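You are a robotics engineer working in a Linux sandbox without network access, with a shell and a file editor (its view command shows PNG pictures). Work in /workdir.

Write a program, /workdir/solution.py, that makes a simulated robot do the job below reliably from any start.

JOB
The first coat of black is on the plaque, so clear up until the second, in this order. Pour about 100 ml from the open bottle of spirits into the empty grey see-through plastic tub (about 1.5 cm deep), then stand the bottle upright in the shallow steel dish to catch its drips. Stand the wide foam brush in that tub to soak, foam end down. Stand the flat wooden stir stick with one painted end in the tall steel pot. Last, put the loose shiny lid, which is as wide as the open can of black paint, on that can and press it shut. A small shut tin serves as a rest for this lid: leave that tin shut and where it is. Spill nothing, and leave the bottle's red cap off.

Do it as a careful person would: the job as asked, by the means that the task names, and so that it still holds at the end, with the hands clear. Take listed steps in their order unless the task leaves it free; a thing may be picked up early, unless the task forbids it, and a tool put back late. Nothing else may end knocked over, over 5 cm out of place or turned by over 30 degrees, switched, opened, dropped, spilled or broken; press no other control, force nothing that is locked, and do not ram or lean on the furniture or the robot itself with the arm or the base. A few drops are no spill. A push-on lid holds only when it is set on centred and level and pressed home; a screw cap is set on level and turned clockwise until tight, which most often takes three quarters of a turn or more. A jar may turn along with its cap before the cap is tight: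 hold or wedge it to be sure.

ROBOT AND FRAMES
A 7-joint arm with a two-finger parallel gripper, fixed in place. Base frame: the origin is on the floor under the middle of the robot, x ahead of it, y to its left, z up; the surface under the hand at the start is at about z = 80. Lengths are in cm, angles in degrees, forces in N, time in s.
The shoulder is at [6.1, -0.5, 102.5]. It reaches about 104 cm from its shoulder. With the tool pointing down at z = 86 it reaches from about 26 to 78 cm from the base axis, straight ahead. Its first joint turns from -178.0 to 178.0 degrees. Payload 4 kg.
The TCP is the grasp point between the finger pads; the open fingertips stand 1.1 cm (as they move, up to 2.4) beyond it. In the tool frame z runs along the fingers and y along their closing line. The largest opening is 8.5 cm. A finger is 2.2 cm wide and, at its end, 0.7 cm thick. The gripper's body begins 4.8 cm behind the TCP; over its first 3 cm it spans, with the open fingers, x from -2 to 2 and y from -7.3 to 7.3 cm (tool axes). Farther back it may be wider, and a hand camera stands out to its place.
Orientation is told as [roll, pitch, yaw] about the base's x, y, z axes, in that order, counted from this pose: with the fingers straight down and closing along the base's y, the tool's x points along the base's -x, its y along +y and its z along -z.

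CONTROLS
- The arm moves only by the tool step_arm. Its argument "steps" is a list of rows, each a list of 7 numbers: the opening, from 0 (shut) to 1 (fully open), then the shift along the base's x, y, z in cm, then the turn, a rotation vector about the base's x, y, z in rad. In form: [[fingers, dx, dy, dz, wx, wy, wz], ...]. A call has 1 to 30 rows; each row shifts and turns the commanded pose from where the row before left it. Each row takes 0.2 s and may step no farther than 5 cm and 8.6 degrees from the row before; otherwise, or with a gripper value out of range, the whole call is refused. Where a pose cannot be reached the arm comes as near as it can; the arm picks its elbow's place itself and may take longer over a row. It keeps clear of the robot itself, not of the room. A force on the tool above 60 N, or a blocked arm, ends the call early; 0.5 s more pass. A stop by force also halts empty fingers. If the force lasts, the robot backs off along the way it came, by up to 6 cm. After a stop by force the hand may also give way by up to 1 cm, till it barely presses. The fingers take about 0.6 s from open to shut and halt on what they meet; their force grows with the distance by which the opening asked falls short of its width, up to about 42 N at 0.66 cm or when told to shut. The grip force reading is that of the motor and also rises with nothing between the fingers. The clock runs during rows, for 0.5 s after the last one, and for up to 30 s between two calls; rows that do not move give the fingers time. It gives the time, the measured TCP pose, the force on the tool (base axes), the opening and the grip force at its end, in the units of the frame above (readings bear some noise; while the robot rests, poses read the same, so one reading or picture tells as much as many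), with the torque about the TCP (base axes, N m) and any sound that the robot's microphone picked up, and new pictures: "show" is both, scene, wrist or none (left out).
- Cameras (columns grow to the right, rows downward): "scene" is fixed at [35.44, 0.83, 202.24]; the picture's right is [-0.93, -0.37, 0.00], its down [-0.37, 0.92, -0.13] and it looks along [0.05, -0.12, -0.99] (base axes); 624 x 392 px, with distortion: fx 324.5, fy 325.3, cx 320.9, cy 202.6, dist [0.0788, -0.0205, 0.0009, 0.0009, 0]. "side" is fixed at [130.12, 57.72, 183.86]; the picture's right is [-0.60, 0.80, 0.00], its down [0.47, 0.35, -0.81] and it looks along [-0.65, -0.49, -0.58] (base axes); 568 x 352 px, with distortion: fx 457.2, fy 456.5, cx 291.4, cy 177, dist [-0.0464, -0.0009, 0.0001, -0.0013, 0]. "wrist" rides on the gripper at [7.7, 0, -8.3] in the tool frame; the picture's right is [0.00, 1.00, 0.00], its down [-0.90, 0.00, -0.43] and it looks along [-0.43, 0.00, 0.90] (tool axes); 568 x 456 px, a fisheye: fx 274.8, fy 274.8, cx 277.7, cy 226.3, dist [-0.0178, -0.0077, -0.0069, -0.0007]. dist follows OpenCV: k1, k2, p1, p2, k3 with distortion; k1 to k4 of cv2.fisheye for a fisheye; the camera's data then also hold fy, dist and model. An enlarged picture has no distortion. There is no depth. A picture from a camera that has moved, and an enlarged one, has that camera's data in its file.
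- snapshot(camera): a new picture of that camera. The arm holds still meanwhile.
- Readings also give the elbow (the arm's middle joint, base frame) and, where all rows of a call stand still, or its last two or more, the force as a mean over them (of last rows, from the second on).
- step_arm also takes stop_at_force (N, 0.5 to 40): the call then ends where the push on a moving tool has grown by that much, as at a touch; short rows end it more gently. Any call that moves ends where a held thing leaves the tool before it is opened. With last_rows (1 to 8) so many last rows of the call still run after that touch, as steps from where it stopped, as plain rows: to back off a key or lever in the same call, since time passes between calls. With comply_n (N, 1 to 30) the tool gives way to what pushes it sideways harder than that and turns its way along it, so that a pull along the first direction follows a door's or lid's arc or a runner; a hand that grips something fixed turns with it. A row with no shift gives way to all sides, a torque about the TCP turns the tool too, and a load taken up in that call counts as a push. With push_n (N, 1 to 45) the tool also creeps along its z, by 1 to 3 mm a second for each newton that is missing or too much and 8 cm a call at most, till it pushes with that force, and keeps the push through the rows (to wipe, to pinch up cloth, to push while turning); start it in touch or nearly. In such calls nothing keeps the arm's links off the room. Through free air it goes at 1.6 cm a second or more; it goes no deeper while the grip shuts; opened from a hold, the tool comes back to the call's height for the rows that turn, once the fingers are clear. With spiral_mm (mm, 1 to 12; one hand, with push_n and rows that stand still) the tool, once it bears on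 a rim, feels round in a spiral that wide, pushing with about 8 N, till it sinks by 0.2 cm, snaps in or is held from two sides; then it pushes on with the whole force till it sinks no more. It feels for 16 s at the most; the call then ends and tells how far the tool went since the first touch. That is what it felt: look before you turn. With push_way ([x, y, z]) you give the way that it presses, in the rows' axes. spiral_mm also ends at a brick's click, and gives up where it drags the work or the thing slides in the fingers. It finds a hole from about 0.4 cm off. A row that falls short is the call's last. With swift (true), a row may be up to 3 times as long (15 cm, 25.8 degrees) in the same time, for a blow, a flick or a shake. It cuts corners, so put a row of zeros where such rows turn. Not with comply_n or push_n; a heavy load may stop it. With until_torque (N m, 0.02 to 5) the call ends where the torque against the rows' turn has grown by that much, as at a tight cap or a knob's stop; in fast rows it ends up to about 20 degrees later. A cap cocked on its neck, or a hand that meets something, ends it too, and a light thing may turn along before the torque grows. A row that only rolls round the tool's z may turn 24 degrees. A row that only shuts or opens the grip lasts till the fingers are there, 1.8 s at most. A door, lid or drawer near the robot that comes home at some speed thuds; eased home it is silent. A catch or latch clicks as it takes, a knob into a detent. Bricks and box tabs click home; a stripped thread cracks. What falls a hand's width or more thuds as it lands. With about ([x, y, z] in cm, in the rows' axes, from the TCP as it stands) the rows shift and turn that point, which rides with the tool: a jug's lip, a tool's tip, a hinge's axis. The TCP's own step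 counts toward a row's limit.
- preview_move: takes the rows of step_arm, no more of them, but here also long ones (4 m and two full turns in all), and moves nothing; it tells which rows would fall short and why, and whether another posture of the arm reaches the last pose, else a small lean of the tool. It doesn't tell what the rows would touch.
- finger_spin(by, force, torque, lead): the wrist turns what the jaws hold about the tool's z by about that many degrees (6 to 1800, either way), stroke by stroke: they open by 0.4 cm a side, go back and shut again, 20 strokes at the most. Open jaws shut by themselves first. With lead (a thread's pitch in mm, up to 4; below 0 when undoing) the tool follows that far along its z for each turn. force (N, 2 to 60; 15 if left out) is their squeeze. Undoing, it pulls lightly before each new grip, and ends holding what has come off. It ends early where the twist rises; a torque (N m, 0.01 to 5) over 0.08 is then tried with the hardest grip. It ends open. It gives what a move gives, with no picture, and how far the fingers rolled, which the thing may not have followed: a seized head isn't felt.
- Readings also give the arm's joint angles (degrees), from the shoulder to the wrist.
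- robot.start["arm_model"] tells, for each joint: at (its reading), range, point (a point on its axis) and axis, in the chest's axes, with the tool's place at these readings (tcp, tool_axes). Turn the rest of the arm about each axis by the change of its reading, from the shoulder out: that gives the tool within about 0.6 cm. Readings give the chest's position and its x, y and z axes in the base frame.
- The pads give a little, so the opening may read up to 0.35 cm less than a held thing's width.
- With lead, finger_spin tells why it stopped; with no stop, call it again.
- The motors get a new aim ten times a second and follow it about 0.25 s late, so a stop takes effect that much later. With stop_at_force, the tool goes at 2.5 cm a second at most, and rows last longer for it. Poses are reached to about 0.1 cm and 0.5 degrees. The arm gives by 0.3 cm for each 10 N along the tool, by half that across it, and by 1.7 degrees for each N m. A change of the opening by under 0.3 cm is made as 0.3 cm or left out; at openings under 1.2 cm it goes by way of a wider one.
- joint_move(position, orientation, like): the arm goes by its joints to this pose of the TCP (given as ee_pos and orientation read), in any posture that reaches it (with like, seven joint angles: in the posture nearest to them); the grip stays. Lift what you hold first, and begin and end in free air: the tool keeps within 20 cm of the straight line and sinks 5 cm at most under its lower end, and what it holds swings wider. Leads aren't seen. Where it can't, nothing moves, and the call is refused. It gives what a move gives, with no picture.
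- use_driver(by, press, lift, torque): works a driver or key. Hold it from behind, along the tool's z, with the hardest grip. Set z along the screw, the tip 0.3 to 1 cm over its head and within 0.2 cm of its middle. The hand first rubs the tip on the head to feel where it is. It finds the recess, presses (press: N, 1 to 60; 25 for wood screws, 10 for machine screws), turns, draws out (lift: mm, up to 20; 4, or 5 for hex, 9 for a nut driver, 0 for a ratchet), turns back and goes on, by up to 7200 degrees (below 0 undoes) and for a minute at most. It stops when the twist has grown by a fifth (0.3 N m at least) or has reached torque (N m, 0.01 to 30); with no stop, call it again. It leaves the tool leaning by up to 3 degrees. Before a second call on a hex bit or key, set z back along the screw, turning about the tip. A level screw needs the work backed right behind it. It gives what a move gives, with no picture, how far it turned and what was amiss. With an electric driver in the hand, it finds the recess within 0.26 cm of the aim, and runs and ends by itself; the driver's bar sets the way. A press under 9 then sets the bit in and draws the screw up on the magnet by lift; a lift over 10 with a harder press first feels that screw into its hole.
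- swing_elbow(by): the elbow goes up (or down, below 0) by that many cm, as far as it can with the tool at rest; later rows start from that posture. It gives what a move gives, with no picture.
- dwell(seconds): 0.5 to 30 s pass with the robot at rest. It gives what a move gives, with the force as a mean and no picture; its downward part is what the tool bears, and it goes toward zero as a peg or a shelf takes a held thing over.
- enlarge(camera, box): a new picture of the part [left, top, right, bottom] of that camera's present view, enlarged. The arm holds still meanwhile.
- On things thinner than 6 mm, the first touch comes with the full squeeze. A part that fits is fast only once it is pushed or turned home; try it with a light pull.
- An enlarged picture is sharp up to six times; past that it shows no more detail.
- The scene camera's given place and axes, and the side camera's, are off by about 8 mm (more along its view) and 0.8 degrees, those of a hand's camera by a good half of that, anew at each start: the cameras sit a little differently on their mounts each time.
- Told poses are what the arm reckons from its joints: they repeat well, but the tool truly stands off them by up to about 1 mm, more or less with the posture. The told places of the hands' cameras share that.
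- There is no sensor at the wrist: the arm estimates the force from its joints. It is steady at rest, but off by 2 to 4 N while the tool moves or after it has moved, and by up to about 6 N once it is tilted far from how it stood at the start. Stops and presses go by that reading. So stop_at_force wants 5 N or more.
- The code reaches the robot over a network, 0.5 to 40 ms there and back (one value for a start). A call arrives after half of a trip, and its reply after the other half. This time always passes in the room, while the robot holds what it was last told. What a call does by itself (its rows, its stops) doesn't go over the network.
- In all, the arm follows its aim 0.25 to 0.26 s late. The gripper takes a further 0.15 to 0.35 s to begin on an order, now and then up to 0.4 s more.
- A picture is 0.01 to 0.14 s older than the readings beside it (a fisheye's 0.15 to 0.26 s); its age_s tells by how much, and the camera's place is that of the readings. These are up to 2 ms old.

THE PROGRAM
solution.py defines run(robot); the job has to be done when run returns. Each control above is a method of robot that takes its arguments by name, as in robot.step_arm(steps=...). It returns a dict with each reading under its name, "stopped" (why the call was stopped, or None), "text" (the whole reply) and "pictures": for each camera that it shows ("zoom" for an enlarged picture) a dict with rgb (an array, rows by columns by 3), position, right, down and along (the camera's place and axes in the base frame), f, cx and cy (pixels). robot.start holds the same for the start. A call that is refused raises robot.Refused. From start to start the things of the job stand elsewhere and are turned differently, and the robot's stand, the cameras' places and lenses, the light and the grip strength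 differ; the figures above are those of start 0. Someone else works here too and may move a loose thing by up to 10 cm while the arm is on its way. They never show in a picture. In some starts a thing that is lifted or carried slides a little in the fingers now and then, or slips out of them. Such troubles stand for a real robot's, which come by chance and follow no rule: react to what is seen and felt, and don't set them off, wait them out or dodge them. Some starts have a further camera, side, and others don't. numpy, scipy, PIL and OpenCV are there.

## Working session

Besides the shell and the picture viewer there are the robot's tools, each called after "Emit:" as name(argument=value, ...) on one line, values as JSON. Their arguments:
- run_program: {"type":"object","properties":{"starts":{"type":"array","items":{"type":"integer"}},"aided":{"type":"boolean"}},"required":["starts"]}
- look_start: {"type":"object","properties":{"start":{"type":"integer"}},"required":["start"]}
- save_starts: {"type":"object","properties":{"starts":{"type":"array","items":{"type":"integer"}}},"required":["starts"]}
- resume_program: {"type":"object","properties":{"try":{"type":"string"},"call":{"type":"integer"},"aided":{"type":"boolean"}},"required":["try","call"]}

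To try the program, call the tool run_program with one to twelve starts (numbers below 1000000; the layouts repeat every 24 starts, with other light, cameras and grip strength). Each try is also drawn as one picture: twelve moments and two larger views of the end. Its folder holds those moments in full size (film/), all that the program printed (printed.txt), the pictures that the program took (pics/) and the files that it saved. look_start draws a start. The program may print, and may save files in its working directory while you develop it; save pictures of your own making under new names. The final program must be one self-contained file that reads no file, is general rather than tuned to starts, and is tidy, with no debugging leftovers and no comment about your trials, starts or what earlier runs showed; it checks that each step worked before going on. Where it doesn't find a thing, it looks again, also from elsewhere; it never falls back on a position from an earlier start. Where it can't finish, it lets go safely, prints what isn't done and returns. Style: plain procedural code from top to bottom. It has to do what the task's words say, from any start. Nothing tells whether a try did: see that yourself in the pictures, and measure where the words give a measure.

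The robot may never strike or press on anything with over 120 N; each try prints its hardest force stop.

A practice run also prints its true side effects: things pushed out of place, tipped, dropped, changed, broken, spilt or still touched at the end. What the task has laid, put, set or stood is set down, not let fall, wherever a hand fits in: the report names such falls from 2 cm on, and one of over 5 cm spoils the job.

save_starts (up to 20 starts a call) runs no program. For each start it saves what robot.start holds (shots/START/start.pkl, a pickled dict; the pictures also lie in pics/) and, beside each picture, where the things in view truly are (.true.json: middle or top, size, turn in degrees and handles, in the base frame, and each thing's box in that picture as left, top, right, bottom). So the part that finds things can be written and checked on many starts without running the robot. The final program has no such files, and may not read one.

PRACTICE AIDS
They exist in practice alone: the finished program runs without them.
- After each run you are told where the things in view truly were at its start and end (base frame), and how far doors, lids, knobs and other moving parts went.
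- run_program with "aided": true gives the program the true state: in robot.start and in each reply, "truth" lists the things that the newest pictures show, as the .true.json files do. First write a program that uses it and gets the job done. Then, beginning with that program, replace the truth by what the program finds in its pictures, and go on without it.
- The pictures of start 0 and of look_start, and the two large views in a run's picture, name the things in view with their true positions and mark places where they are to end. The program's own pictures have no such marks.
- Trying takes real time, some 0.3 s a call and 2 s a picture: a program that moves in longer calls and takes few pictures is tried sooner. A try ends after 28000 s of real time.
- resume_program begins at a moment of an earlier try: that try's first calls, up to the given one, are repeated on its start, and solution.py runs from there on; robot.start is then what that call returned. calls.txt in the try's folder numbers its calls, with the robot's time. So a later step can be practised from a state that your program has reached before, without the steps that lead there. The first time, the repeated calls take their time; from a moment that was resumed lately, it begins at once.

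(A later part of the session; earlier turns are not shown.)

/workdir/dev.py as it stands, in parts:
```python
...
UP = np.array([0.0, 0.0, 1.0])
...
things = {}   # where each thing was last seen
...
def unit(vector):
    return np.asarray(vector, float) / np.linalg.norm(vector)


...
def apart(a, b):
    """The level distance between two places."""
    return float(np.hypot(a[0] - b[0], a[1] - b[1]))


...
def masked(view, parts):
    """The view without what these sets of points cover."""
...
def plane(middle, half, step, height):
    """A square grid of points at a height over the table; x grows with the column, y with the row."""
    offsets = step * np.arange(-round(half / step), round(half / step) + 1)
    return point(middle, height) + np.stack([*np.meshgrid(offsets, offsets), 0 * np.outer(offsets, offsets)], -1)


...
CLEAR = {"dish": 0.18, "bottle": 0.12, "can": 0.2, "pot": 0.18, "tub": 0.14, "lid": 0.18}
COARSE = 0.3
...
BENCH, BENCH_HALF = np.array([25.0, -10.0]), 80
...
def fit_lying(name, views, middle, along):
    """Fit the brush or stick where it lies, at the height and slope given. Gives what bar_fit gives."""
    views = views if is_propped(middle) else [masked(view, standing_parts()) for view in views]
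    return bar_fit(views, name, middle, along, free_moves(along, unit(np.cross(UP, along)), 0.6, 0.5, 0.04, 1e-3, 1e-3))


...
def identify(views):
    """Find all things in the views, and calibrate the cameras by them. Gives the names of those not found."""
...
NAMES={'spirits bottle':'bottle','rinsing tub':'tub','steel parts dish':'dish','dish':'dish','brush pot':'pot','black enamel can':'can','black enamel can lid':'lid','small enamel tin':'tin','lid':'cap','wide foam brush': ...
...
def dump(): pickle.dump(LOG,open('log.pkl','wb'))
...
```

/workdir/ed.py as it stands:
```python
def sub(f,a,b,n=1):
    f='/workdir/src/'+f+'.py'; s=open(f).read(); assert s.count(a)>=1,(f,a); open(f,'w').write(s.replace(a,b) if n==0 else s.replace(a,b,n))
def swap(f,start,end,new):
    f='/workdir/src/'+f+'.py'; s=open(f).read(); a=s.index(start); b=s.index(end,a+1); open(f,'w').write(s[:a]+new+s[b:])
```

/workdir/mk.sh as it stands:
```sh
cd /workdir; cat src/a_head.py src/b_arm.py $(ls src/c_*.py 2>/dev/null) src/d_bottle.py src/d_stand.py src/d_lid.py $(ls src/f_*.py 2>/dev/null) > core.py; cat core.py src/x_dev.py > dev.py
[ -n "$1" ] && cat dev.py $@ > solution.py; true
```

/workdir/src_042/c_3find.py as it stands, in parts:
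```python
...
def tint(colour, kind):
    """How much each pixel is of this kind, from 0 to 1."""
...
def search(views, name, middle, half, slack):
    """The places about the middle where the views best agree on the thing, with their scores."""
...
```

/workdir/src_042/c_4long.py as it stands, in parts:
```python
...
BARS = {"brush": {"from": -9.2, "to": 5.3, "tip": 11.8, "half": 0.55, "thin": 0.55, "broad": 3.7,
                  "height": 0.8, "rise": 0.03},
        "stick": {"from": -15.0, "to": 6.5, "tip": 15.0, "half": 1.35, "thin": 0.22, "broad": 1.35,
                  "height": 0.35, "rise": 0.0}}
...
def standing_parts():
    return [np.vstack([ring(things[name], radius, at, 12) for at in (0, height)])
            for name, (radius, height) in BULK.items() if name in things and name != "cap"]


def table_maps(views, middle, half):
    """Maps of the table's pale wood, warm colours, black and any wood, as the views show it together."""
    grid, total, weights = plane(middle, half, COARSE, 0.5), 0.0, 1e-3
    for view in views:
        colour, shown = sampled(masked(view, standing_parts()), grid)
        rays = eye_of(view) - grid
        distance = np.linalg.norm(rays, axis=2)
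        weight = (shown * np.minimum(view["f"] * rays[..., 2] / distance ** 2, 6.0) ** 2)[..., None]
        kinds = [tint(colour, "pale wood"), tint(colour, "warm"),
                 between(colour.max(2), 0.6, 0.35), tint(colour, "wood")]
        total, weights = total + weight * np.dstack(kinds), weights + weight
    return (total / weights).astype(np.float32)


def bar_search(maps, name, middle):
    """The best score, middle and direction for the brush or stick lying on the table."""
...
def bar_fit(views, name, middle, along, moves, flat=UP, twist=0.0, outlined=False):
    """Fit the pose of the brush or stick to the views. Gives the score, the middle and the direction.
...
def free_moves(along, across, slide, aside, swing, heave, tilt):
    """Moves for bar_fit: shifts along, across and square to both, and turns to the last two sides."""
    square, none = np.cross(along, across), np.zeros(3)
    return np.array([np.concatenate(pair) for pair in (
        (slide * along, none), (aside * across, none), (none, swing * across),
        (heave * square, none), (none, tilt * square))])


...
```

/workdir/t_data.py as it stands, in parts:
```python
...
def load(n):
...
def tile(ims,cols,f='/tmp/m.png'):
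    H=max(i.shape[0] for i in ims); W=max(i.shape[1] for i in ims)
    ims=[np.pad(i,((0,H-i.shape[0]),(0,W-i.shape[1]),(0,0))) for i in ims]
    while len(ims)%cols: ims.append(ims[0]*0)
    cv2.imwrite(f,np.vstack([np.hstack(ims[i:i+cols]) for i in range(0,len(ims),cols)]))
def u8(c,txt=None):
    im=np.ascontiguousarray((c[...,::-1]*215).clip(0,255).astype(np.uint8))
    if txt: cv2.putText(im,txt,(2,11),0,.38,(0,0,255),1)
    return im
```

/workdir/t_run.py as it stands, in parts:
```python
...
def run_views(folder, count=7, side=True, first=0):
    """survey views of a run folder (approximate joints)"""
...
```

```bash
cd /workdir && python3 - <<'E'
from ed import *
sub('src/c_4long.py','''def table_maps(views, middle, half):
    """Maps of the table's pale wood, warm colours, black and any wood, as the views show it together."""
    grid, total, weights = plane(middle, half, COARSE, 0.5), 0.0, 1e-3
''','''def table_maps(views, middle, half, height=0.5):
    """Maps of the table's pale wood, warm colours, black and any wood, as the views show it together."""
    grid, total, weights = plane(middle, half, COARSE, height), 0.0, 1e-3
''')
E
sh mk.sh src/e19.py; cat > t_91.py <<'E'
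from t_run import *
import dev, sys
from multiprocessing import Pool
def truth(n):
    n=n%24; T={}
    for f in glob.glob(f'shots/{n}/pics/*.true.json'):
        for t in json.load(open(f))['things']:
            if t['name'] in NAMES: T[NAMES[t['name']]]=t
    return T
def job(folder):
    cv2.setNumThreads(1)
    n=int(folder.split('start')[1]); T=truth(n)
    try: V=run_views(folder)
    except Exception as e: return f'{folder} ERR {e}',None
    if len(V)<6: return f'{folder} few',None
    log={}
    old=dev.search
    def spy(views,name,*a):
        r=old(views,name,*a); log[name]=r[:4]; return r
    dev.search=spy
    miss=identify(V); dev.search=old
    out=f'{folder[5:]:13s} L{n%24:2d} v{len(V)} '
    for k in CLEAR:
        p=things.get(k)
        if p is None: out+=f'{k} MISSING '; continue
        t=T.get(k); e=apart(p,t.get('centre') or t['top']) if t else -1
        tr=max([s for s,pl in log[k] if apart(pl,p)<3],default=0); fa=max([s for s,pl in log[k] if apart(pl,p)>=3],default=0)
        out+=f'{k[:3]} {tr:.2f}/{fa:.2f} e{e:.1f} '
    out+='\n      '
    maps=[table_maps(V,BENCH,BENCH_HALF,h) for h in (0.5,1.7)]
    W=[masked(v,standing_parts()) for v in V]
    for k in BARS:
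        out+=k+' '
        for i,mp in enumerate(maps):
            f,m,a=bar_search(mp,k,BENCH)
            if m is None: out+='none '; continue
            if i==0: sc,m,a=fit_lying(k,V,m,a)
            else: sc,m,a=bar_fit(W,k,m+1.1*UP,a,free_moves(a,unit(np.cross(UP,a)),.6,.5,.04,.7,.08))
            e=apart(m,T[k]['centre']) if k in T else -1
            out+=f'[{f:.2f} {sc:.2f} e{e:.1f}'+(f' z{m[2]-80:.1f} r{a[2]:.2f}' if i else '')+'] '
    return out+str(miss),(n,{k:v for k,v in things.items()},dict(mounts))
if __name__=='__main__':
    F=[f for f in sorted(glob.glob('runs/0*_start*')) if int(f[5:8]) in (27,30,32,33,37,38,40,41,42)]
    seen_n=set(); G=[]
    for f in F[::-1]:
        n=f.split('start')[1]
        if n not in seen_n: seen_n.add(n); G.append(f)
    G.sort(key=lambda f:(int(f.split('start')[1])%24!=20,int(f.split('start')[1])%24))
    print(len(G),flush=True)
    R={}
    for f,(o,d) in zip(G,Pool(2).imap(job,G)):
        print(o,flush=True); R[f]=d
    pickle.dump(R,open('surv.pkl','wb'))
E
export OMP_NUM_THREADS=1 OPENBLAS_NUM_THREADS=1; timeout 3000 python3 t_91.py > t91.txt 2>&1 &
sleep 400; cat t91.txt
```

```text
93
multiprocessing.pool.RemoteTraceback: 
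"""
Traceback (most recent call last):
  File "/workdir/t_91.py", line 30, in job
    maps=[table_maps(V,BENCH,BENCH_HALF,h) for h in (0.5,1.7)]
          ~~~~~~~~~~^^^^^^^^^^^^^^^^^^^^^^
TypeError: table_maps() takes 3 positional arguments but 4 were given
"""

The above exception was the direct cause of the following exception:

Traceback (most recent call last):
  File "/workdir/t_91.py", line 51, in <module>
    for f,(o,d) in zip(G,Pool(2).imap(job,G)):
                   ~~~^^^^^^^^^^^^^^^^^^^^^^^
TypeError: table_maps() takes 3 positional arguments but 4 were givenTraceback (most recent call last):
  File "<stdin>", line 2, in <module>
  File "/workdir/ed.py", line 2, in sub
    f='/workdir/src/'+f+'.py'; s=open(f).read(); assert s.count(a)>=1,(f,a); open(f,'w').write(s.replace(a,b) if n==0 else s.replace(a,b,n))
                                 ~~~~^^^
FileNotFoundError: [Errno 2] No such file or directory: '/workdir/src/src/c_4long.py.py'
```

```bash
cd /workdir && python3 - <<'E'
from ed import *
sub('c_4long','''def table_maps(views, middle, half):
    """Maps of the table's pale wood, warm colours, black and any wood, as the views show it together."""
    grid, total, weights = plane(middle, half, COARSE, 0.5), 0.0, 1e-3
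''','''def table_maps(views, middle, half, height=0.5):
    """Maps of the table's pale wood, warm colours, black and any wood, as the views show it together."""
    grid, total, weights = plane(middle, half, COARSE, height), 0.0, 1e-3
''')
E
sh mk.sh src/e19.py; cp final_042.py solution.py
export OMP_NUM_THREADS=1 OPENBLAS_NUM_THREADS=1; nohup timeout 3000 python3 t_91.py > t91.txt 2>&1 &
sleep 200; cat t91.txt
```

```text
93
042_start212  L20 v7 dis 0.77/0.52 e0.2 bot 0.38/0.08 e0.3 can 0.88/0.28 e0.2 pot 0.87/0.39 e0.2 tub 0.54/0.39 e0.2 lid 0.73/0.43 e0.1 
      brush [0.44 0.30 e0.4] [0.64 0.61 e0.4 z1.9 r0.14] stick [0.75 0.77 e0.2] [0.60 0.77 e0.2 z0.3 r0.01] ['brush']
040_start188  L20 v6 dis 0.77/0.54 e0.1 bot 0.24/0.08 e0.3 can 0.86/0.30 e0.1 pot 0.88/0.38 e0.2 tub 0.48/0.39 e0.1 lid 0.75/0.45 e0.1 
      brush [0.43 0.34 e0.4] [0.62 0.56 e0.4 z1.8 r0.15] stick [0.85 0.76 e0.1] [0.70 0.76 e0.0 z0.4 r0.02] []
037_start164  L20 v6 dis 0.79/0.54 e0.1 bot 0.26/0.08 e0.2 can 0.81/0.29 e0.0 pot 0.86/0.48 e0.1 tub 0.52/0.39 e0.0 lid 0.76/0.44 e0.1 
      brush [0.46 0.44 e0.3] [0.69 0.61 e0.3 z1.8 r0.15] stick [0.83 0.75 e0.1] [0.71 0.75 e0.1 z0.4 r0.02] []
032_start140  L20 v7 dis 0.76/0.54 e0.4 bot 0.30/0.08 e0.3 can 0.87/0.28 e0.3 pot 0.85/0.35 e0.1 tub 0.51/0.41 e0.3 lid 0.75/0.44 e0.2 
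      brush [0.50 0.36 e0.3] [0.63 0.58 e0.1 z1.9 r0.14] stick [0.86 0.75 e0.3] [0.60 0.75 e0.3 z0.3 r0.01] []
027_start68   L20 v7 dis 0.76/0.56 e0.1 bot 0.37/0.07 e0.1 can 0.89/0.34 e0.1 pot 0.87/0.41 e0.1 tub 0.56/0.39 e0.0 lid 0.75/0.41 e0.0 
      brush [0.46 0.32 e0.2] [0.68 0.62 e0.3 z1.9 r0.14] stick [0.86 0.78 e0.0] [0.63 0.78 e0.0 z0.3 r-0.00] ['brush']
041_start192  L 0 v6 dis 0.74/0.55 e0.2 bot 0.25/0.08 e0.2 can 0.86/0.31 e0.2 pot 0.83/0.45 e0.2 tub 0.68/0.35 e0.2 lid 0.74/0.51 e-1.0 
      brush [0.83 0.68 e0.2] [0.78 0.69 e0.1 z1.1 r0.05] stick [0.99 0.79 e0.2] [0.83 0.79 e0.2 z0.3 r0.01] []
037_start168  L 0 v7 dis 0.73/0.52 e0.1 bot 0.24/0.09 e0.1 can 0.87/0.27 e0.1 pot 0.83/0.48 e0.1 tub 0.67/0.38 e0.0 lid 0.71/0.55 e-1.0 
      brush [0.82 0.66 e0.2] [0.70 0.67 e0.1 z1.0 r0.05] stick [0.99 0.77 e0.1] [0.79 0.77 e0.1 z0.3 r0.00] []
033_start144  L 0 v6 dis 0.77/0.56 e0.2 bot 0.28/0.10 e0.1 can 0.87/0.25 e0.2 pot 0.84/0.47 e0.0 tub 0.65/0.37 e0.2 lid 0.76/0.54 e-1.0 
      brush [0.83 0.71 e0.1] [0.77 0.71 e0.1 z1.0 r0.04] stick [0.99 0.80 e0.1] [0.85 0.80 e0.1 z0.4 r0.01] []
030_start48   L 0 v7 dis 0.73/0.51 e0.0 bot 0.23/0.05 e0.1 can 0.86/0.25 e0.1 pot 0.77/0.50 e0.2 tub 0.63/0.35 e0.0 lid 0.65/0.51 e-1.0 
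      brush [0.85 0.69 e0.2] [0.73 0.70 e0.1 z1.0 r0.05] stick [0.95 0.76 e0.1] [0.75 0.77 e0.1 z0.3 r0.01] []
041_start194  L 2 v6 dis 0.78/0.54 e0.1 bot 0.36/0.06 e0.2 can 0.80/0.23 e0.1 pot 0.74/0.45 e0.1 tub 0.66/0.36 e0.1 lid 0.72/0.49 e0.2 
      brush [0.92 0.73 e0.3] [0.81 0.75 e0.1 z1.1 r0.03] stick [0.96 0.78 e0.1] [0.76 0.79 e0.1 z0.3 r0.00] []
037_start170  L 2 v6 dis 0.80/0.56 e0.1 bot 0.32/0.06 e0.1 can 0.72/0.23 e0.1 pot 0.76/0.38 e0.1 tub 0.67/0.35 e0.1 lid 0.76/0.46 e0.1 
      brush [0.96 0.74 e0.0] [0.82 0.75 e0.0 z0.9 r0.04] stick [0.93 0.79 e0.1] [0.75 0.79 e0.1 z0.4 r0.01] []
```

```bash
cd /workdir && sleep 570; wc -l t91.txt
```

```text
97 t91.txt
```

```bash
cd /workdir && sleep 570; wc -l t91.txt
```

```text
169 t91.txt
```

```bash
cd /workdir && sleep 420; wc -l t91.txt; python3 - <<'E'
import re,collections,numpy as np
L=open('/workdir/t91.txt').read().split('\n')[1:]
D=collections.defaultdict(lambda: collections.defaultdict(list))
i=0
while i<len(L)-1:
    a=L[i]
    if ' L' not in a: print('skip',a); i+=1; continue
    b=L[i+1]; i+=2
    lay=int(re.search(r' L ?(\d+)',a).group(1))
    if 'MISSING' in a or not b.endswith('[]'): print(a); print(b)
    for k,t,f,e in re.findall(r'(\w{3}) ([\d.]+)/([\d.]+) e(-?[\d.]+)',a): D[lay][k].append((float(t),float(f),float(e)))
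    for k,part in zip(('brush','stick'),b.split('stick')):
        r=re.findall(r'\[([\d.]+) ([\d.]+) e(-?[\d.]+)',part)
        if len(r)==2: D[lay][k].append(tuple(map(float,r[0]+r[1])))
for lay in sorted(D):
    o=f'L{lay:2d} n{len(D[lay]["dis"])} '
    for k in ('dis','bot','can','pot','tub','lid'):
        A=np.array(D[lay][k]); o+=f'{k} {A[:,0].min():.2f}/{A[:,1].max():.2f} {A[:,2].max():.1f}|'
    for k in ('brush','stick'):
        A=np.array(D[lay][k]); o+=f'{k[:2]} {A[:,0].min():.2f} {A[:,1].min():.2f} {A[:,2].max():.1f} +{(A[:,4]-A[:,1]).max():.2f}|'
    print(o)
E
```

```text
187 t91.txt
042_start212  L20 v7 dis 0.77/0.52 e0.2 bot 0.38/0.08 e0.3 can 0.88/0.28 e0.2 pot 0.87/0.39 e0.2 tub 0.54/0.39 e0.2 lid 0.73/0.43 e0.1 
      brush [0.44 0.30 e0.4] [0.64 0.61 e0.4 z1.9 r0.14] stick [0.75 0.77 e0.2] [0.60 0.77 e0.2 z0.3 r0.01] ['brush']
027_start68   L20 v7 dis 0.76/0.56 e0.1 bot 0.37/0.07 e0.1 can 0.89/0.34 e0.1 pot 0.87/0.41 e0.1 tub 0.56/0.39 e0.0 lid 0.75/0.41 e0.0 
      brush [0.46 0.32 e0.2] [0.68 0.62 e0.3 z1.9 r0.14] stick [0.86 0.78 e0.0] [0.63 0.78 e0.0 z0.3 r-0.00] ['brush']
L 0 n4 dis 0.73/0.56 0.2|bot 0.23/0.10 0.2|can 0.86/0.31 0.2|pot 0.77/0.50 0.2|tub 0.63/0.38 0.2|lid 0.65/0.55 -1.0|br 0.82 0.66 0.2 +0.01|st 0.95 0.76 0.2 +0.01|
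L 2 n5 dis 0.75/0.56 0.2|bot 0.19/0.06 0.3|can 0.72/0.31 0.3|pot 0.69/0.45 0.3|tub 0.59/0.43 0.2|lid 0.67/0.49 0.2|br 0.87 0.71 0.3 +0.02|st 0.91 0.77 0.3 +0.01|
L 3 n5 dis 0.72/0.56 0.3|bot 0.23/0.14 0.4|can 0.77/0.37 0.4|pot 0.63/0.54 0.3|tub 0.61/0.42 0.3|lid 0.75/0.50 0.3|br 0.66 0.58 0.4 +0.01|st 0.90 0.72 0.4 +0.01|
L 4 n4 dis 0.78/0.56 0.3|bot 0.33/0.08 0.3|can 0.88/0.37 0.3|pot 0.80/0.44 0.4|tub 0.62/0.48 0.3|lid 0.73/0.47 0.2|br 0.78 0.66 0.4 +0.01|st 0.90 0.73 0.3 +0.03|
L 5 n4 dis 0.77/0.54 0.4|bot 0.26/0.13 0.4|can 0.81/0.35 0.5|pot 0.77/0.47 0.3|tub 0.60/0.41 0.4|lid 0.74/0.45 -1.0|br 0.86 0.71 0.3 +0.02|st 0.52 0.56 2.1 +0.21|
L 6 n4 dis 0.72/0.53 0.3|bot 0.19/0.09 0.4|can 0.74/0.37 0.4|pot 0.76/0.43 0.2|tub 0.55/0.39 0.3|lid 0.68/0.43 0.2|br 0.82 0.68 0.3 +0.02|st 0.91 0.77 0.3 +0.01|
L 7 n4 dis 0.75/0.54 0.4|bot 0.24/0.18 0.3|can 0.78/0.40 0.3|pot 0.61/0.44 0.2|tub 0.59/0.41 0.3|lid 0.69/0.52 0.3|br 0.83 0.65 0.3 +0.02|st 0.92 0.73 0.2 +0.01|
L 8 n3 dis 0.74/0.54 0.1|bot 0.38/0.12 0.3|can 0.79/0.36 0.2|pot 0.72/0.42 0.2|tub 0.58/0.39 0.2|lid 0.71/0.48 0.2|br 0.90 0.70 0.2 +0.01|st 0.95 0.77 0.1 +0.01|
L 9 n4 dis 0.67/0.52 0.2|bot 0.25/0.18 0.3|can 0.83/0.37 0.3|pot 0.63/0.44 0.4|tub 0.48/0.41 0.3|lid 0.71/0.56 0.3|br 0.75 0.71 0.3 +0.04|st 0.72 0.77 0.2 +0.00|
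L10 n4 dis 0.68/0.56 0.3|bot 0.24/0.07 0.3|can 0.81/0.33 0.2|pot 0.73/0.41 0.3|tub 0.52/0.41 0.2|lid 0.60/0.41 0.2|br 0.61 0.66 0.4 +0.01|st 0.81 0.75 0.1 +0.01|
L11 n4 dis 0.72/0.54 0.3|bot 0.23/0.14 0.3|can 0.83/0.36 0.4|pot 0.63/0.45 0.3|tub 0.62/0.41 0.3|lid 0.67/0.52 0.3|br 0.88 0.70 0.2 +0.01|st 0.92 0.73 0.3 +0.01|
L12 n4 dis 0.70/0.51 0.3|bot 0.24/0.11 0.4|can 0.74/0.39 0.4|pot 0.74/0.40 0.5|tub 0.65/0.41 0.4|lid 0.71/0.57 0.3|br 0.88 0.68 0.4 +0.02|st 0.86 0.74 0.4 +0.01|
L13 n4 dis 0.73/0.52 0.2|bot 0.34/0.08 0.3|can 0.81/0.38 0.3|pot 0.61/0.43 0.4|tub 0.62/0.44 0.3|lid 0.69/0.45 0.2|br 0.62 0.64 0.2 +0.01|st 0.95 0.73 0.2 +0.01|
L14 n4 dis 0.71/0.53 0.3|bot 0.26/0.11 0.3|can 0.76/0.37 0.4|pot 0.76/0.45 0.3|tub 0.59/0.41 0.3|lid 0.67/0.40 0.2|br 0.85 0.69 0.4 +0.02|st 0.91 0.72 0.3 +0.03|
L15 n4 dis 0.75/0.57 0.3|bot 0.33/0.13 0.3|can 0.80/0.37 0.4|pot 0.69/0.43 0.4|tub 0.62/0.40 0.3|lid 0.72/0.43 0.3|br 0.51 0.36 0.3 +0.02|st 0.53 0.49 0.3 +0.02|
L16 n4 dis 0.74/0.55 0.2|bot 0.37/0.13 0.2|can 0.82/0.37 0.2|pot 0.74/0.48 0.3|tub 0.57/0.45 0.2|lid 0.73/0.63 0.2|br 0.83 0.68 0.3 +0.01|st 0.89 0.71 0.2 +0.02|
L17 n4 dis 0.74/0.52 0.2|bot 0.30/0.10 0.3|can 0.79/0.35 0.3|pot 0.69/0.43 0.2|tub 0.53/0.41 0.3|lid 0.70/0.40 0.3|br 0.53 0.55 0.2 +0.01|st 0.77 0.65 0.3 +0.01|
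L18 n4 dis 0.70/0.56 0.2|bot 0.28/0.08 0.4|can 0.83/0.27 0.4|pot 0.75/0.45 0.2|tub 0.57/0.44 0.3|lid 0.70/0.49 0.3|br 0.78 0.61 0.3 +0.03|st 0.94 0.75 0.4 +0.01|
L19 n3 dis 0.75/0.55 0.3|bot 0.30/0.12 0.3|can 0.76/0.38 0.4|pot 0.71/0.40 0.2|tub 0.57/0.40 0.3|lid 0.70/0.46 0.3|br 0.54 0.71 0.3 +0.02|st 0.93 0.76 0.3 +0.01|
L20 n5 dis 0.76/0.56 0.4|bot 0.24/0.08 0.3|can 0.81/0.34 0.3|pot 0.85/0.48 0.2|tub 0.48/0.41 0.3|lid 0.73/0.45 0.2|br 0.43 0.30 0.4 +0.31|st 0.75 0.75 0.3 +0.00|
L21 n4 dis 0.72/0.55 0.3|bot 0.28/0.08 0.3|can 0.86/0.28 0.3|pot 0.78/0.43 0.2|tub 0.59/0.43 0.2|lid 0.72/0.48 0.2|br 0.73 0.63 0.2 +0.02|st 0.76 0.72 0.2 +0.01|
L22 n4 dis 0.77/0.55 0.4|bot 0.29/0.09 0.3|can 0.73/0.32 0.4|pot 0.72/0.45 0.4|tub 0.64/0.42 0.3|lid 0.75/0.43 -1.0|br 0.68 0.66 0.4 +0.01|st 0.79 0.72 0.4 +0.01|
L23 n4 dis 0.74/0.52 0.3|bot 0.31/0.13 0.3|can 0.85/0.39 0.3|pot 0.78/0.42 0.3|tub 0.57/0.44 0.2|lid 0.68/0.49 0.2|br 0.83 0.69 0.2 +0.02|st 0.93 0.75 0.3 +0.00|
```

```bash
cd /workdir && grep -A1 "L 5\|L15\|L17" t91.txt | cut -c1-170; python3 - <<'E'
import json,glob
for n in (5,15):
    for f in glob.glob(f'/workdir/shots/{n}/pics/000_scene.true.json'):
        for t in json.load(open(f))['things']:
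            if t['name'] in('stir stick','wide foam brush'): print(n,t)
from PIL import Image
W=Image.new('RGB',(1704,912))
for r,d in enumerate(['runs/041_start197','runs/042_start207']):
    fs=sorted(glob.glob('/workdir/'+d+'/pics/*_wrist.png'))[2:5]
    for c,f in enumerate(fs): W.paste(Image.open(f),(568*c,456*r))
W.save('/tmp/v.png')
E
```

```text
041_start197  L 5 v6 dis 0.80/0.54 e0.4 bot 0.26/0.08 e0.4 can 0.87/0.35 e0.5 pot 0.81/0.41 e0.3 tub 0.62/0.39 e0.4 lid 0.76/0.44 e-1.0 
      brush [0.90 0.75 e0.3] [0.92 0.76 e0.3 z1.0 r0.05] stick [0.98 0.79 e0.4] [0.83 0.79 e0.4 z0.3 r0.00] []
037_start173  L 5 v6 dis 0.82/0.52 e0.1 bot 0.27/0.09 e0.1 can 0.81/0.35 e0.2 pot 0.77/0.37 e0.2 tub 0.63/0.38 e0.1 lid 0.80/0.45 e-1.0 
      brush [0.94 0.74 e0.1] [0.90 0.74 e0.1 z1.0 r0.05] stick [0.97 0.79 e0.1] [0.83 0.80 e0.1 z0.2 r-0.00] []
033_start149  L 5 v7 dis 0.77/0.50 e0.1 bot 0.27/0.13 e0.1 can 0.85/0.33 e0.2 pot 0.80/0.42 e0.2 tub 0.60/0.41 e0.1 lid 0.74/0.42 e-1.0 
      brush [0.95 0.73 e0.1] [0.83 0.74 e0.1 z0.9 r0.03] stick [0.96 0.77 e0.0] [0.79 0.78 e0.0 z0.3 r0.01] []
030_start53   L 5 v7 dis 0.78/0.53 e0.1 bot 0.32/0.10 e0.1 can 0.86/0.33 e0.0 pot 0.80/0.47 e0.0 tub 0.61/0.41 e0.1 lid 0.75/0.37 e-1.0 
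      brush [0.86 0.71 e0.1] [0.79 0.73 e0.1 z1.0 r0.03] stick [0.52 0.56 e2.1] [0.62 0.77 e0.1 z0.3 r0.00] []
--
042_start207  L15 v7 dis 0.76/0.52 e0.3 bot 0.38/0.06 e0.3 can 0.85/0.29 e0.4 pot 0.79/0.42 e0.4 tub 0.67/0.39 e0.3 lid 0.73/0.40 e0.3 
      brush [0.91 0.72 e0.3] [0.79 0.74 e0.3 z1.0 r0.03] stick [0.74 0.77 e0.3] [0.49 0.77 e0.3 z0.3 r0.00] []
041_start183  L15 v6 dis 0.78/0.51 e0.1 bot 0.35/0.13 e0.1 can 0.80/0.37 e0.2 pot 0.75/0.40 e0.2 tub 0.66/0.40 e0.2 lid 0.75/0.43 e0.1 
      brush [0.51 0.36 e0.1] [0.40 0.36 e0.2 z1.0 r0.03] stick [0.53 0.49 e0.1] [0.38 0.51 e0.1 z0.2 r-0.00] []
033_start135  L15 v7 dis 0.76/0.57 e0.2 bot 0.40/0.06 e0.2 can 0.89/0.26 e0.2 pot 0.75/0.43 e0.3 tub 0.64/0.35 e0.1 lid 0.74/0.39 e0.2 
      brush [0.95 0.72 e0.2] [0.85 0.73 e0.1 z1.0 r0.04] stick [0.77 0.76 e0.2] [0.53 0.77 e0.2 z0.2 r-0.00] []
027_start63   L15 v7 dis 0.75/0.50 e0.3 bot 0.33/0.08 e0.3 can 0.81/0.30 e0.2 pot 0.69/0.43 e0.3 tub 0.62/0.35 e0.2 lid 0.72/0.37 e0.3 
      brush [0.92 0.71 e0.3] [0.79 0.71 e0.2 z1.0 r0.04] stick [0.72 0.76 e0.3] [0.49 0.77 e0.3 z0.3 r-0.00] []
--
042_start209  L17 v7 dis 0.74/0.35 e0.1 bot 0.30/0.09 e0.2 can 0.83/0.31 e0.1 pot 0.69/0.43 e0.1 tub 0.53/0.30 e0.2 lid 0.70/0.37 e0.1 
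      brush [0.53 0.55 e0.2] [0.30 0.55 e0.2 z0.9 r0.04] stick [0.77 0.65 e0.2] [0.63 0.66 e0.1 z0.2 r0.01] []
040_start185  L17 v7 dis 0.78/0.52 e0.2 bot 0.46/0.08 e0.3 can 0.81/0.32 e0.2 pot 0.75/0.38 e0.2 tub 0.65/0.40 e0.2 lid 0.76/0.35 e0.2 
      brush [0.73 0.67 e0.1] [0.60 0.68 e0.1 z1.0 r0.04] stick [0.97 0.77 e0.1] [0.76 0.78 e0.1 z0.3 r0.01] []
032_start137  L17 v6 dis 0.77/0.49 e0.2 bot 0.36/0.10 e0.2 can 0.79/0.35 e0.3 pot 0.72/0.39 e0.2 tub 0.64/0.37 e0.3 lid 0.77/0.40 e0.3 
      brush [0.74 0.69 e0.2] [0.66 0.70 e0.4 z1.1 r0.05] stick [0.97 0.78 e0.3] [0.78 0.78 e0.3 z0.3 r0.00] []
027_start65   L17 v7 dis 0.74/0.49 e0.2 bot 0.37/0.08 e0.2 can 0.84/0.34 e0.1 pot 0.77/0.39 e0.1 tub 0.62/0.41 e0.1 lid 0.74/0.40 e0.2 
      brush [0.74 0.68 e0.2] [0.63 0.69 e0.2 z1.0 r0.03] stick [0.96 0.75 e0.2] [0.76 0.75 e0.2 z0.3 r-0.01] []
5 {'name': 'wide foam brush', 'centre': [25.0, -44.6, 80.8], 'size': [18.5, 6.0, 1.1], 'yaw': -166.0, 'tilt': 2, 'foot_top_z': [80.0, 81.7], 'box': [236, 211, 261, 246]}
5 {'name': 'stir stick', 'centre': [45.3, -19.8, 80.2], 'size': [30.0, 2.7, 0.4], 'yaw': -135.0, 'tilt': 0, 'foot_top_z': [80.0, 80.4], 'box': [291, 233, 372, 276]}
15 {'name': 'wide foam brush', 'centre': [44.0, -36.6, 80.8], 'size': [18.5, 6.0, 1.1], 'yaw': 99.0, 'tilt': 2, 'foot_top_z': [80.0, 81.7], 'box': [323, 231, 340, 264]}
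15 {'name': 'stir stick', 'centre': [48.0, -23.1, 80.2], 'size': [30.0, 2.7, 0.4], 'yaw': -61.0, 'tilt': 0, 'foot_top_z': [80.0, 80.4], 'box': [353, 187, 365, 259]}
```

View /tmp/v.png

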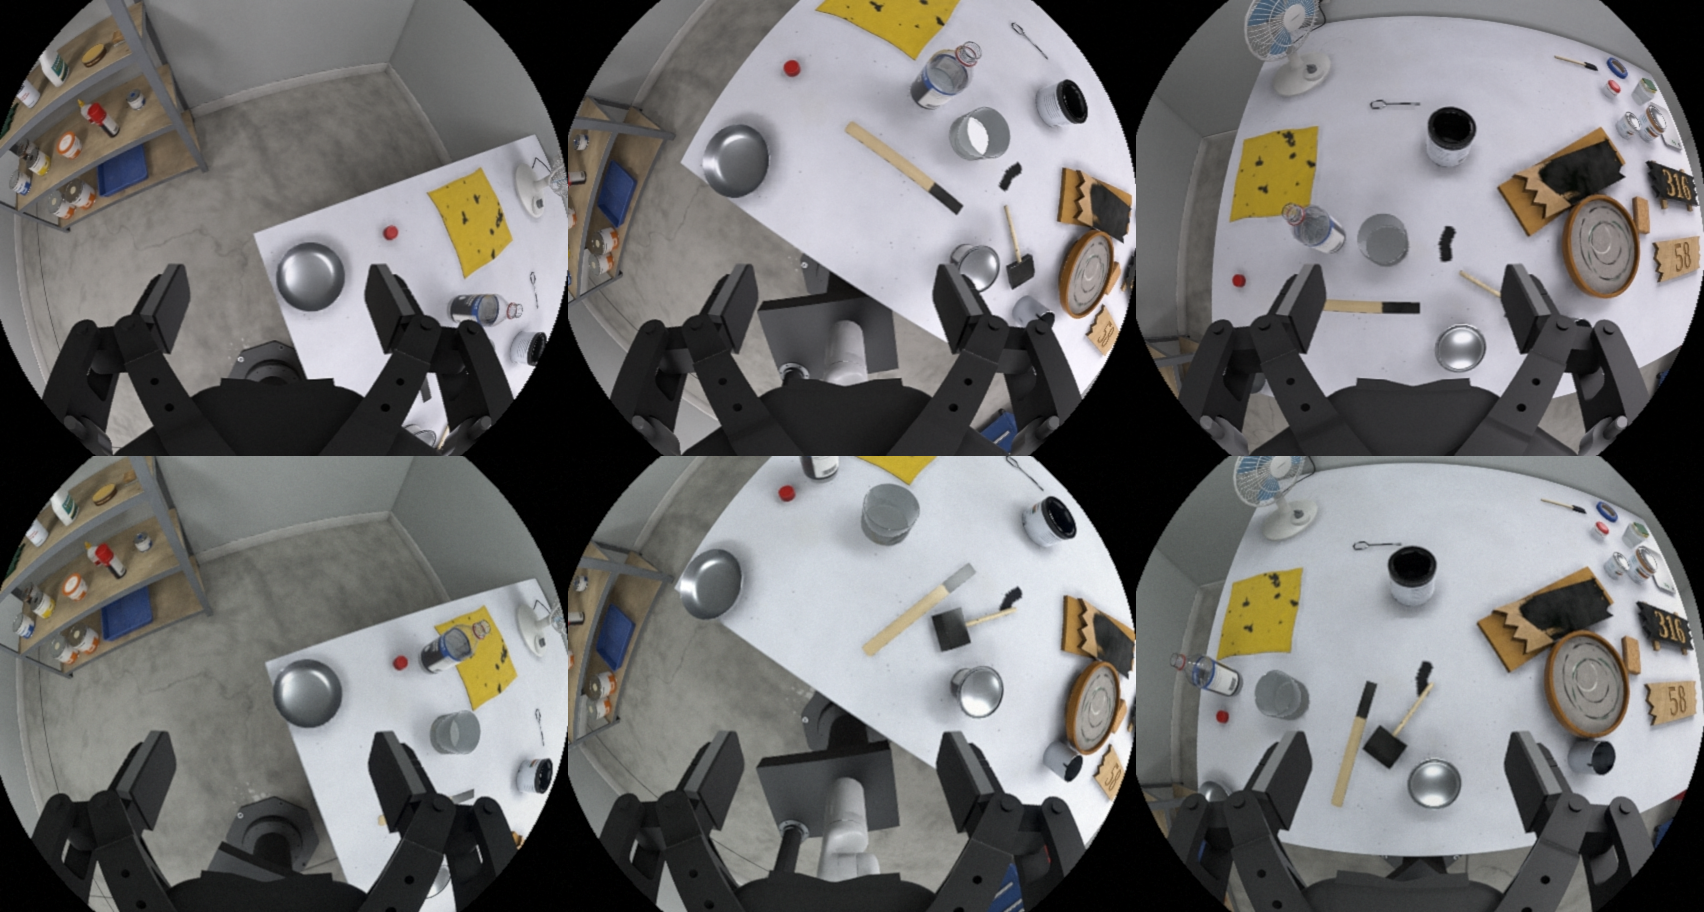

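```bash
cd /workdir && cat > t_92.py <<'E'
from t_run import *
from t_data import tile,u8
ims=[]
for d in ['runs/041_start183','runs/030_start53','runs/042_start209']:
    V=run_views(d)
    for v in V[1:3]:
        print(d,v['white'])
        ims.append(np.ascontiguousarray(v['rgb'][...,::-1]))
    ims.append(u8(np.dstack([tint(V[2]['colour'],'pale wood')]*3)))
tile(ims,3,'/tmp/v.png')
E
python3 t_92.py
```

```text
runs/041_start183 [231. 251. 254.]
runs/041_start183 [252. 255. 255.]
runs/030_start53 [218. 220. 222.]
runs/030_start53 [226. 228. 231.]
runs/042_start209 [254. 254. 254.]
runs/042_start209 [255. 255. 255.]
```

View /tmp/v.png

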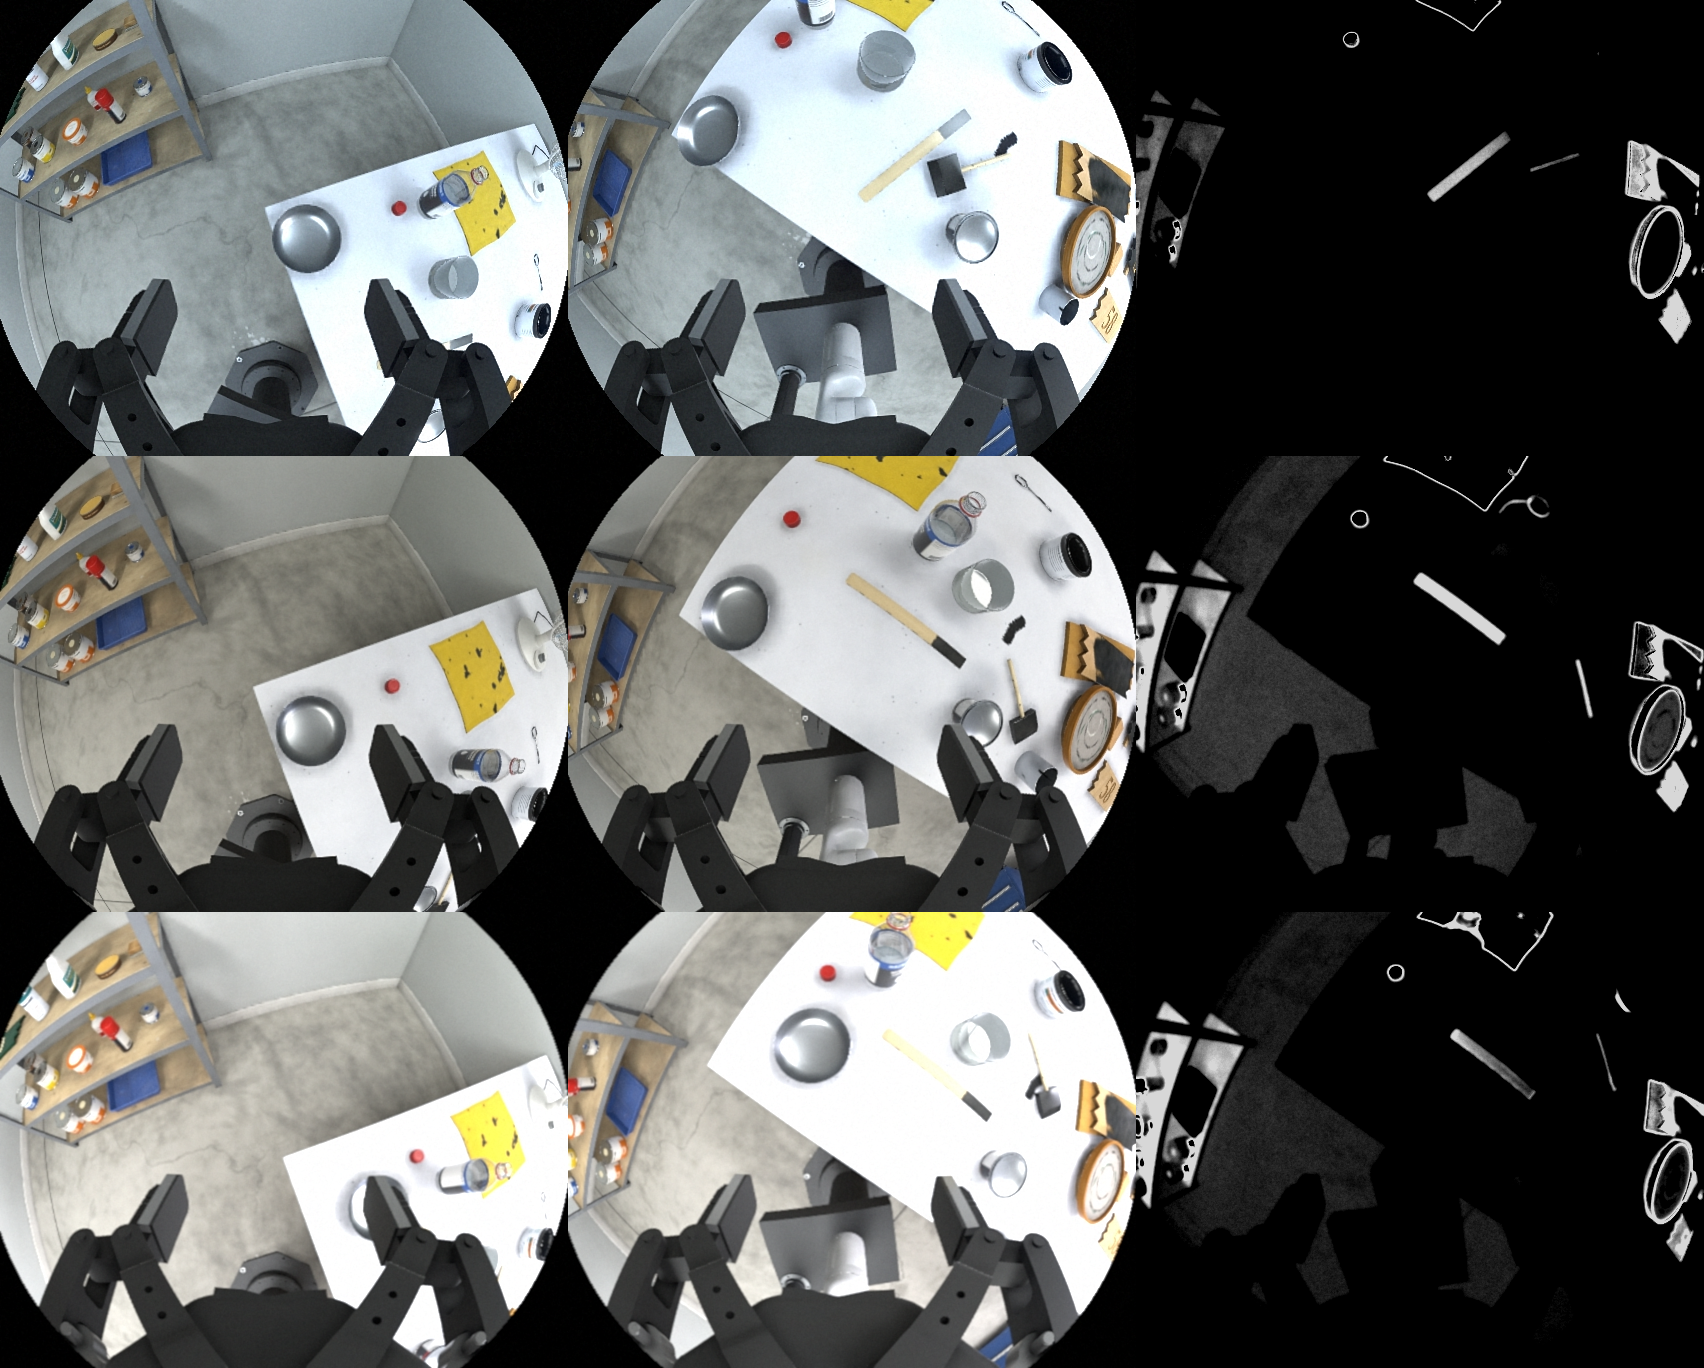

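Emit:
save_starts(starts=[1000,1001,1002,1003,1004,1005,1006,1007,1008,1010,1011,1012,1013,1014,1015,1016,1017,1018,1019,1020])

```text
shots/1000: start.pkl, pics/000_scene.true.json, pics/000_wrist.true.json, pics/000_side.true.json
shots/1001: start.pkl, pics/000_scene.true.json, pics/000_wrist.true.json, pics/000_side.true.json
shots/1002: start.pkl, pics/000_scene.true.json, pics/000_wrist.true.json, pics/000_side.true.json
shots/1003: start.pkl, pics/000_scene.true.json, pics/000_wrist.true.json, pics/000_side.true.json
shots/1004: start.pkl, pics/000_scene.true.json, pics/000_wrist.true.json, pics/000_side.true.json
shots/1005: start.pkl, pics/000_scene.true.json, pics/000_wrist.true.json, pics/000_side.true.json
shots/1006: start.pkl, pics/000_scene.true.json, pics/000_wrist.true.json, pics/000_side.true.json
shots/1007: start.pkl, pics/000_scene.true.json, pics/000_wrist.true.json, pics/000_side.true.json
shots/1008: start.pkl, pics/000_scene.true.json, pics/000_wrist.true.json, pics/000_side.true.json
shots/1010: start.pkl, pics/000_scene.true.json, pics/000_wrist.true.json, pics/000_side.true.json
shots/1011: start.pkl, pics/000_scene.true.json, pics/000_wrist.true.json, pics/000_side.true.json
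shots/1012: start.pkl, pics/000_scene.true.json, pics/000_wrist.true.json, pics/000_side.true.json
shots/1013: start.pkl, pics/000_scene.true.json, pics/000_wrist.true.json, pics/000_side.true.json
shots/1014: start.pkl, pics/000_scene.true.json, pics/000_wrist.true.json, pics/000_side.true.json
shots/1015: start.pkl, pics/000_scene.true.json, pics/000_wrist.true.json, pics/000_side.true.json
shots/1016: start.pkl, pics/000_scene.true.json, pics/000_wrist.true.json, pics/000_side.true.json
shots/1017: start.pkl, pics/000_scene.true.json, pics/000_wrist.true.json, pics/000_side.true.json
shots/1018: start.pkl, pics/000_scene.true.json, pics/000_wrist.true.json, pics/000_side.true.json
shots/1019: start.pkl, pics/000_scene.true.json, pics/000_wrist.true.json, pics/000_side.true.json
shots/1020: start.pkl, pics/000_scene.true.json, pics/000_wrist.true.json, pics/000_side.true.json
```

Emit:
save_starts(starts=[1021,1022,1023,1024,1025,1026,1027,1028,1029,1030,1031,1032,1034,1035,1036,1037,1038,1039,1040,1041])

```text
shots/1021: start.pkl, pics/000_scene.true.json, pics/000_wrist.true.json, pics/000_side.true.json
shots/1022: start.pkl, pics/000_scene.true.json, pics/000_wrist.true.json, pics/000_side.true.json
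shots/1023: start.pkl, pics/000_scene.true.json, pics/000_wrist.true.json, pics/000_side.true.json
shots/1024: start.pkl, pics/000_scene.true.json, pics/000_wrist.true.json, pics/000_side.true.json
shots/1025: start.pkl, pics/000_scene.true.json, pics/000_wrist.true.json, pics/000_side.true.json
shots/1026: start.pkl, pics/000_scene.true.json, pics/000_wrist.true.json, pics/000_side.true.json
shots/1027: start.pkl, pics/000_scene.true.json, pics/000_wrist.true.json, pics/000_side.true.json
shots/1028: start.pkl, pics/000_scene.true.json, pics/000_wrist.true.json, pics/000_side.true.json
shots/1029: start.pkl, pics/000_scene.true.json, pics/000_wrist.true.json, pics/000_side.true.json
shots/1030: start.pkl, pics/000_scene.true.json, pics/000_wrist.true.json, pics/000_side.true.json
shots/1031: start.pkl, pics/000_scene.true.json, pics/000_wrist.true.json, pics/000_side.true.json
shots/1032: start.pkl, pics/000_scene.true.json, pics/000_wrist.true.json, pics/000_side.true.json
shots/1034: start.pkl, pics/000_scene.true.json, pics/000_wrist.true.json, pics/000_side.true.json
shots/1035: start.pkl, pics/000_scene.true.json, pics/000_wrist.true.json, pics/000_side.true.json
shots/1036: start.pkl, pics/000_scene.true.json, pics/000_wrist.true.json, pics/000_side.true.json
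shots/1037: start.pkl, pics/000_scene.true.json, pics/000_wrist.true.json, pics/000_side.true.json
shots/1038: start.pkl, pics/000_scene.true.json, pics/000_wrist.true.json, pics/000_side.true.json
shots/1039: start.pkl, pics/000_scene.true.json, pics/000_wrist.true.json, pics/000_side.true.json
shots/1040: start.pkl, pics/000_scene.true.json, pics/000_wrist.true.json, pics/000_side.true.json
shots/1041: start.pkl, pics/000_scene.true.json, pics/000_wrist.true.json, pics/000_side.true.json
```

Emit:
save_starts(starts=[1042,1043,1044,1045,1046,1047,1048,1049,1050,1051,1052,1053,1054,1055,1056,1058,1059,1060,1061,1062])

```text
shots/1042: start.pkl, pics/000_scene.true.json, pics/000_wrist.true.json, pics/000_side.true.json
shots/1043: start.pkl, pics/000_scene.true.json, pics/000_wrist.true.json, pics/000_side.true.json
shots/1044: start.pkl, pics/000_scene.true.json, pics/000_wrist.true.json, pics/000_side.true.json
shots/1045: start.pkl, pics/000_scene.true.json, pics/000_wrist.true.json, pics/000_side.true.json
shots/1046: start.pkl, pics/000_scene.true.json, pics/000_wrist.true.json, pics/000_side.true.json
shots/1047: start.pkl, pics/000_scene.true.json, pics/000_wrist.true.json, pics/000_side.true.json
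shots/1048: start.pkl, pics/000_scene.true.json, pics/000_wrist.true.json, pics/000_side.true.json
shots/1049: start.pkl, pics/000_scene.true.json, pics/000_wrist.true.json, pics/000_side.true.json
shots/1050: start.pkl, pics/000_scene.true.json, pics/000_wrist.true.json, pics/000_side.true.json
shots/1051: start.pkl, pics/000_scene.true.json, pics/000_wrist.true.json, pics/000_side.true.json
shots/1052: start.pkl, pics/000_scene.true.json, pics/000_wrist.true.json, pics/000_side.true.json
shots/1053: start.pkl, pics/000_scene.true.json, pics/000_wrist.true.json, pics/000_side.true.json
shots/1054: start.pkl, pics/000_scene.true.json, pics/000_wrist.true.json, pics/000_side.true.json
shots/1055: start.pkl, pics/000_scene.true.json, pics/000_wrist.true.json, pics/000_side.true.json
shots/1056: start.pkl, pics/000_scene.true.json, pics/000_wrist.true.json, pics/000_side.true.json
shots/1058: start.pkl, pics/000_scene.true.json, pics/000_wrist.true.json, pics/000_side.true.json
shots/1059: start.pkl, pics/000_scene.true.json, pics/000_wrist.true.json, pics/000_side.true.json
shots/1060: start.pkl, pics/000_scene.true.json, pics/000_wrist.true.json, pics/000_side.true.json
shots/1061: start.pkl, pics/000_scene.true.json, pics/000_wrist.true.json, pics/000_side.true.json
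shots/1062: start.pkl, pics/000_scene.true.json, pics/000_wrist.true.json, pics/000_side.true.json
```

Emit:
save_starts(starts=[1063,1064,1065,1066,1067,1068,1069,1070,1071,1072,1073,1074,1075,1076,1077,1078,1079,1080,1082,1083])

```text
shots/1063: start.pkl, pics/000_scene.true.json, pics/000_wrist.true.json, pics/000_side.true.json
shots/1064: start.pkl, pics/000_scene.true.json, pics/000_wrist.true.json, pics/000_side.true.json
shots/1065: start.pkl, pics/000_scene.true.json, pics/000_wrist.true.json, pics/000_side.true.json
shots/1066: start.pkl, pics/000_scene.true.json, pics/000_wrist.true.json, pics/000_side.true.json
shots/1067: start.pkl, pics/000_scene.true.json, pics/000_wrist.true.json, pics/000_side.true.json
shots/1068: start.pkl, pics/000_scene.true.json, pics/000_wrist.true.json, pics/000_side.true.json
shots/1069: start.pkl, pics/000_scene.true.json, pics/000_wrist.true.json, pics/000_side.true.json
shots/1070: start.pkl, pics/000_scene.true.json, pics/000_wrist.true.json, pics/000_side.true.json
shots/1071: start.pkl, pics/000_scene.true.json, pics/000_wrist.true.json, pics/000_side.true.json
shots/1072: start.pkl, pics/000_scene.true.json, pics/000_wrist.true.json, pics/000_side.true.json
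shots/1073: start.pkl, pics/000_scene.true.json, pics/000_wrist.true.json, pics/000_side.true.json
shots/1074: start.pkl, pics/000_scene.true.json, pics/000_wrist.true.json, pics/000_side.true.json
shots/1075: start.pkl, pics/000_scene.true.json, pics/000_wrist.true.json, pics/000_side.true.json
shots/1076: start.pkl, pics/000_scene.true.json, pics/000_wrist.true.json, pics/000_side.true.json
shots/1077: start.pkl, pics/000_scene.true.json, pics/000_wrist.true.json, pics/000_side.true.json
shots/1078: start.pkl, pics/000_scene.true.json, pics/000_wrist.true.json, pics/000_side.true.json
shots/1079: start.pkl, pics/000_scene.true.json, pics/000_wrist.true.json, pics/000_side.true.json
shots/1080: start.pkl, pics/000_scene.true.json, pics/000_wrist.true.json, pics/000_side.true.json
shots/1082: start.pkl, pics/000_scene.true.json, pics/000_wrist.true.json, pics/000_side.true.json
shots/1083: start.pkl, pics/000_scene.true.json, pics/000_wrist.true.json, pics/000_side.true.json
```

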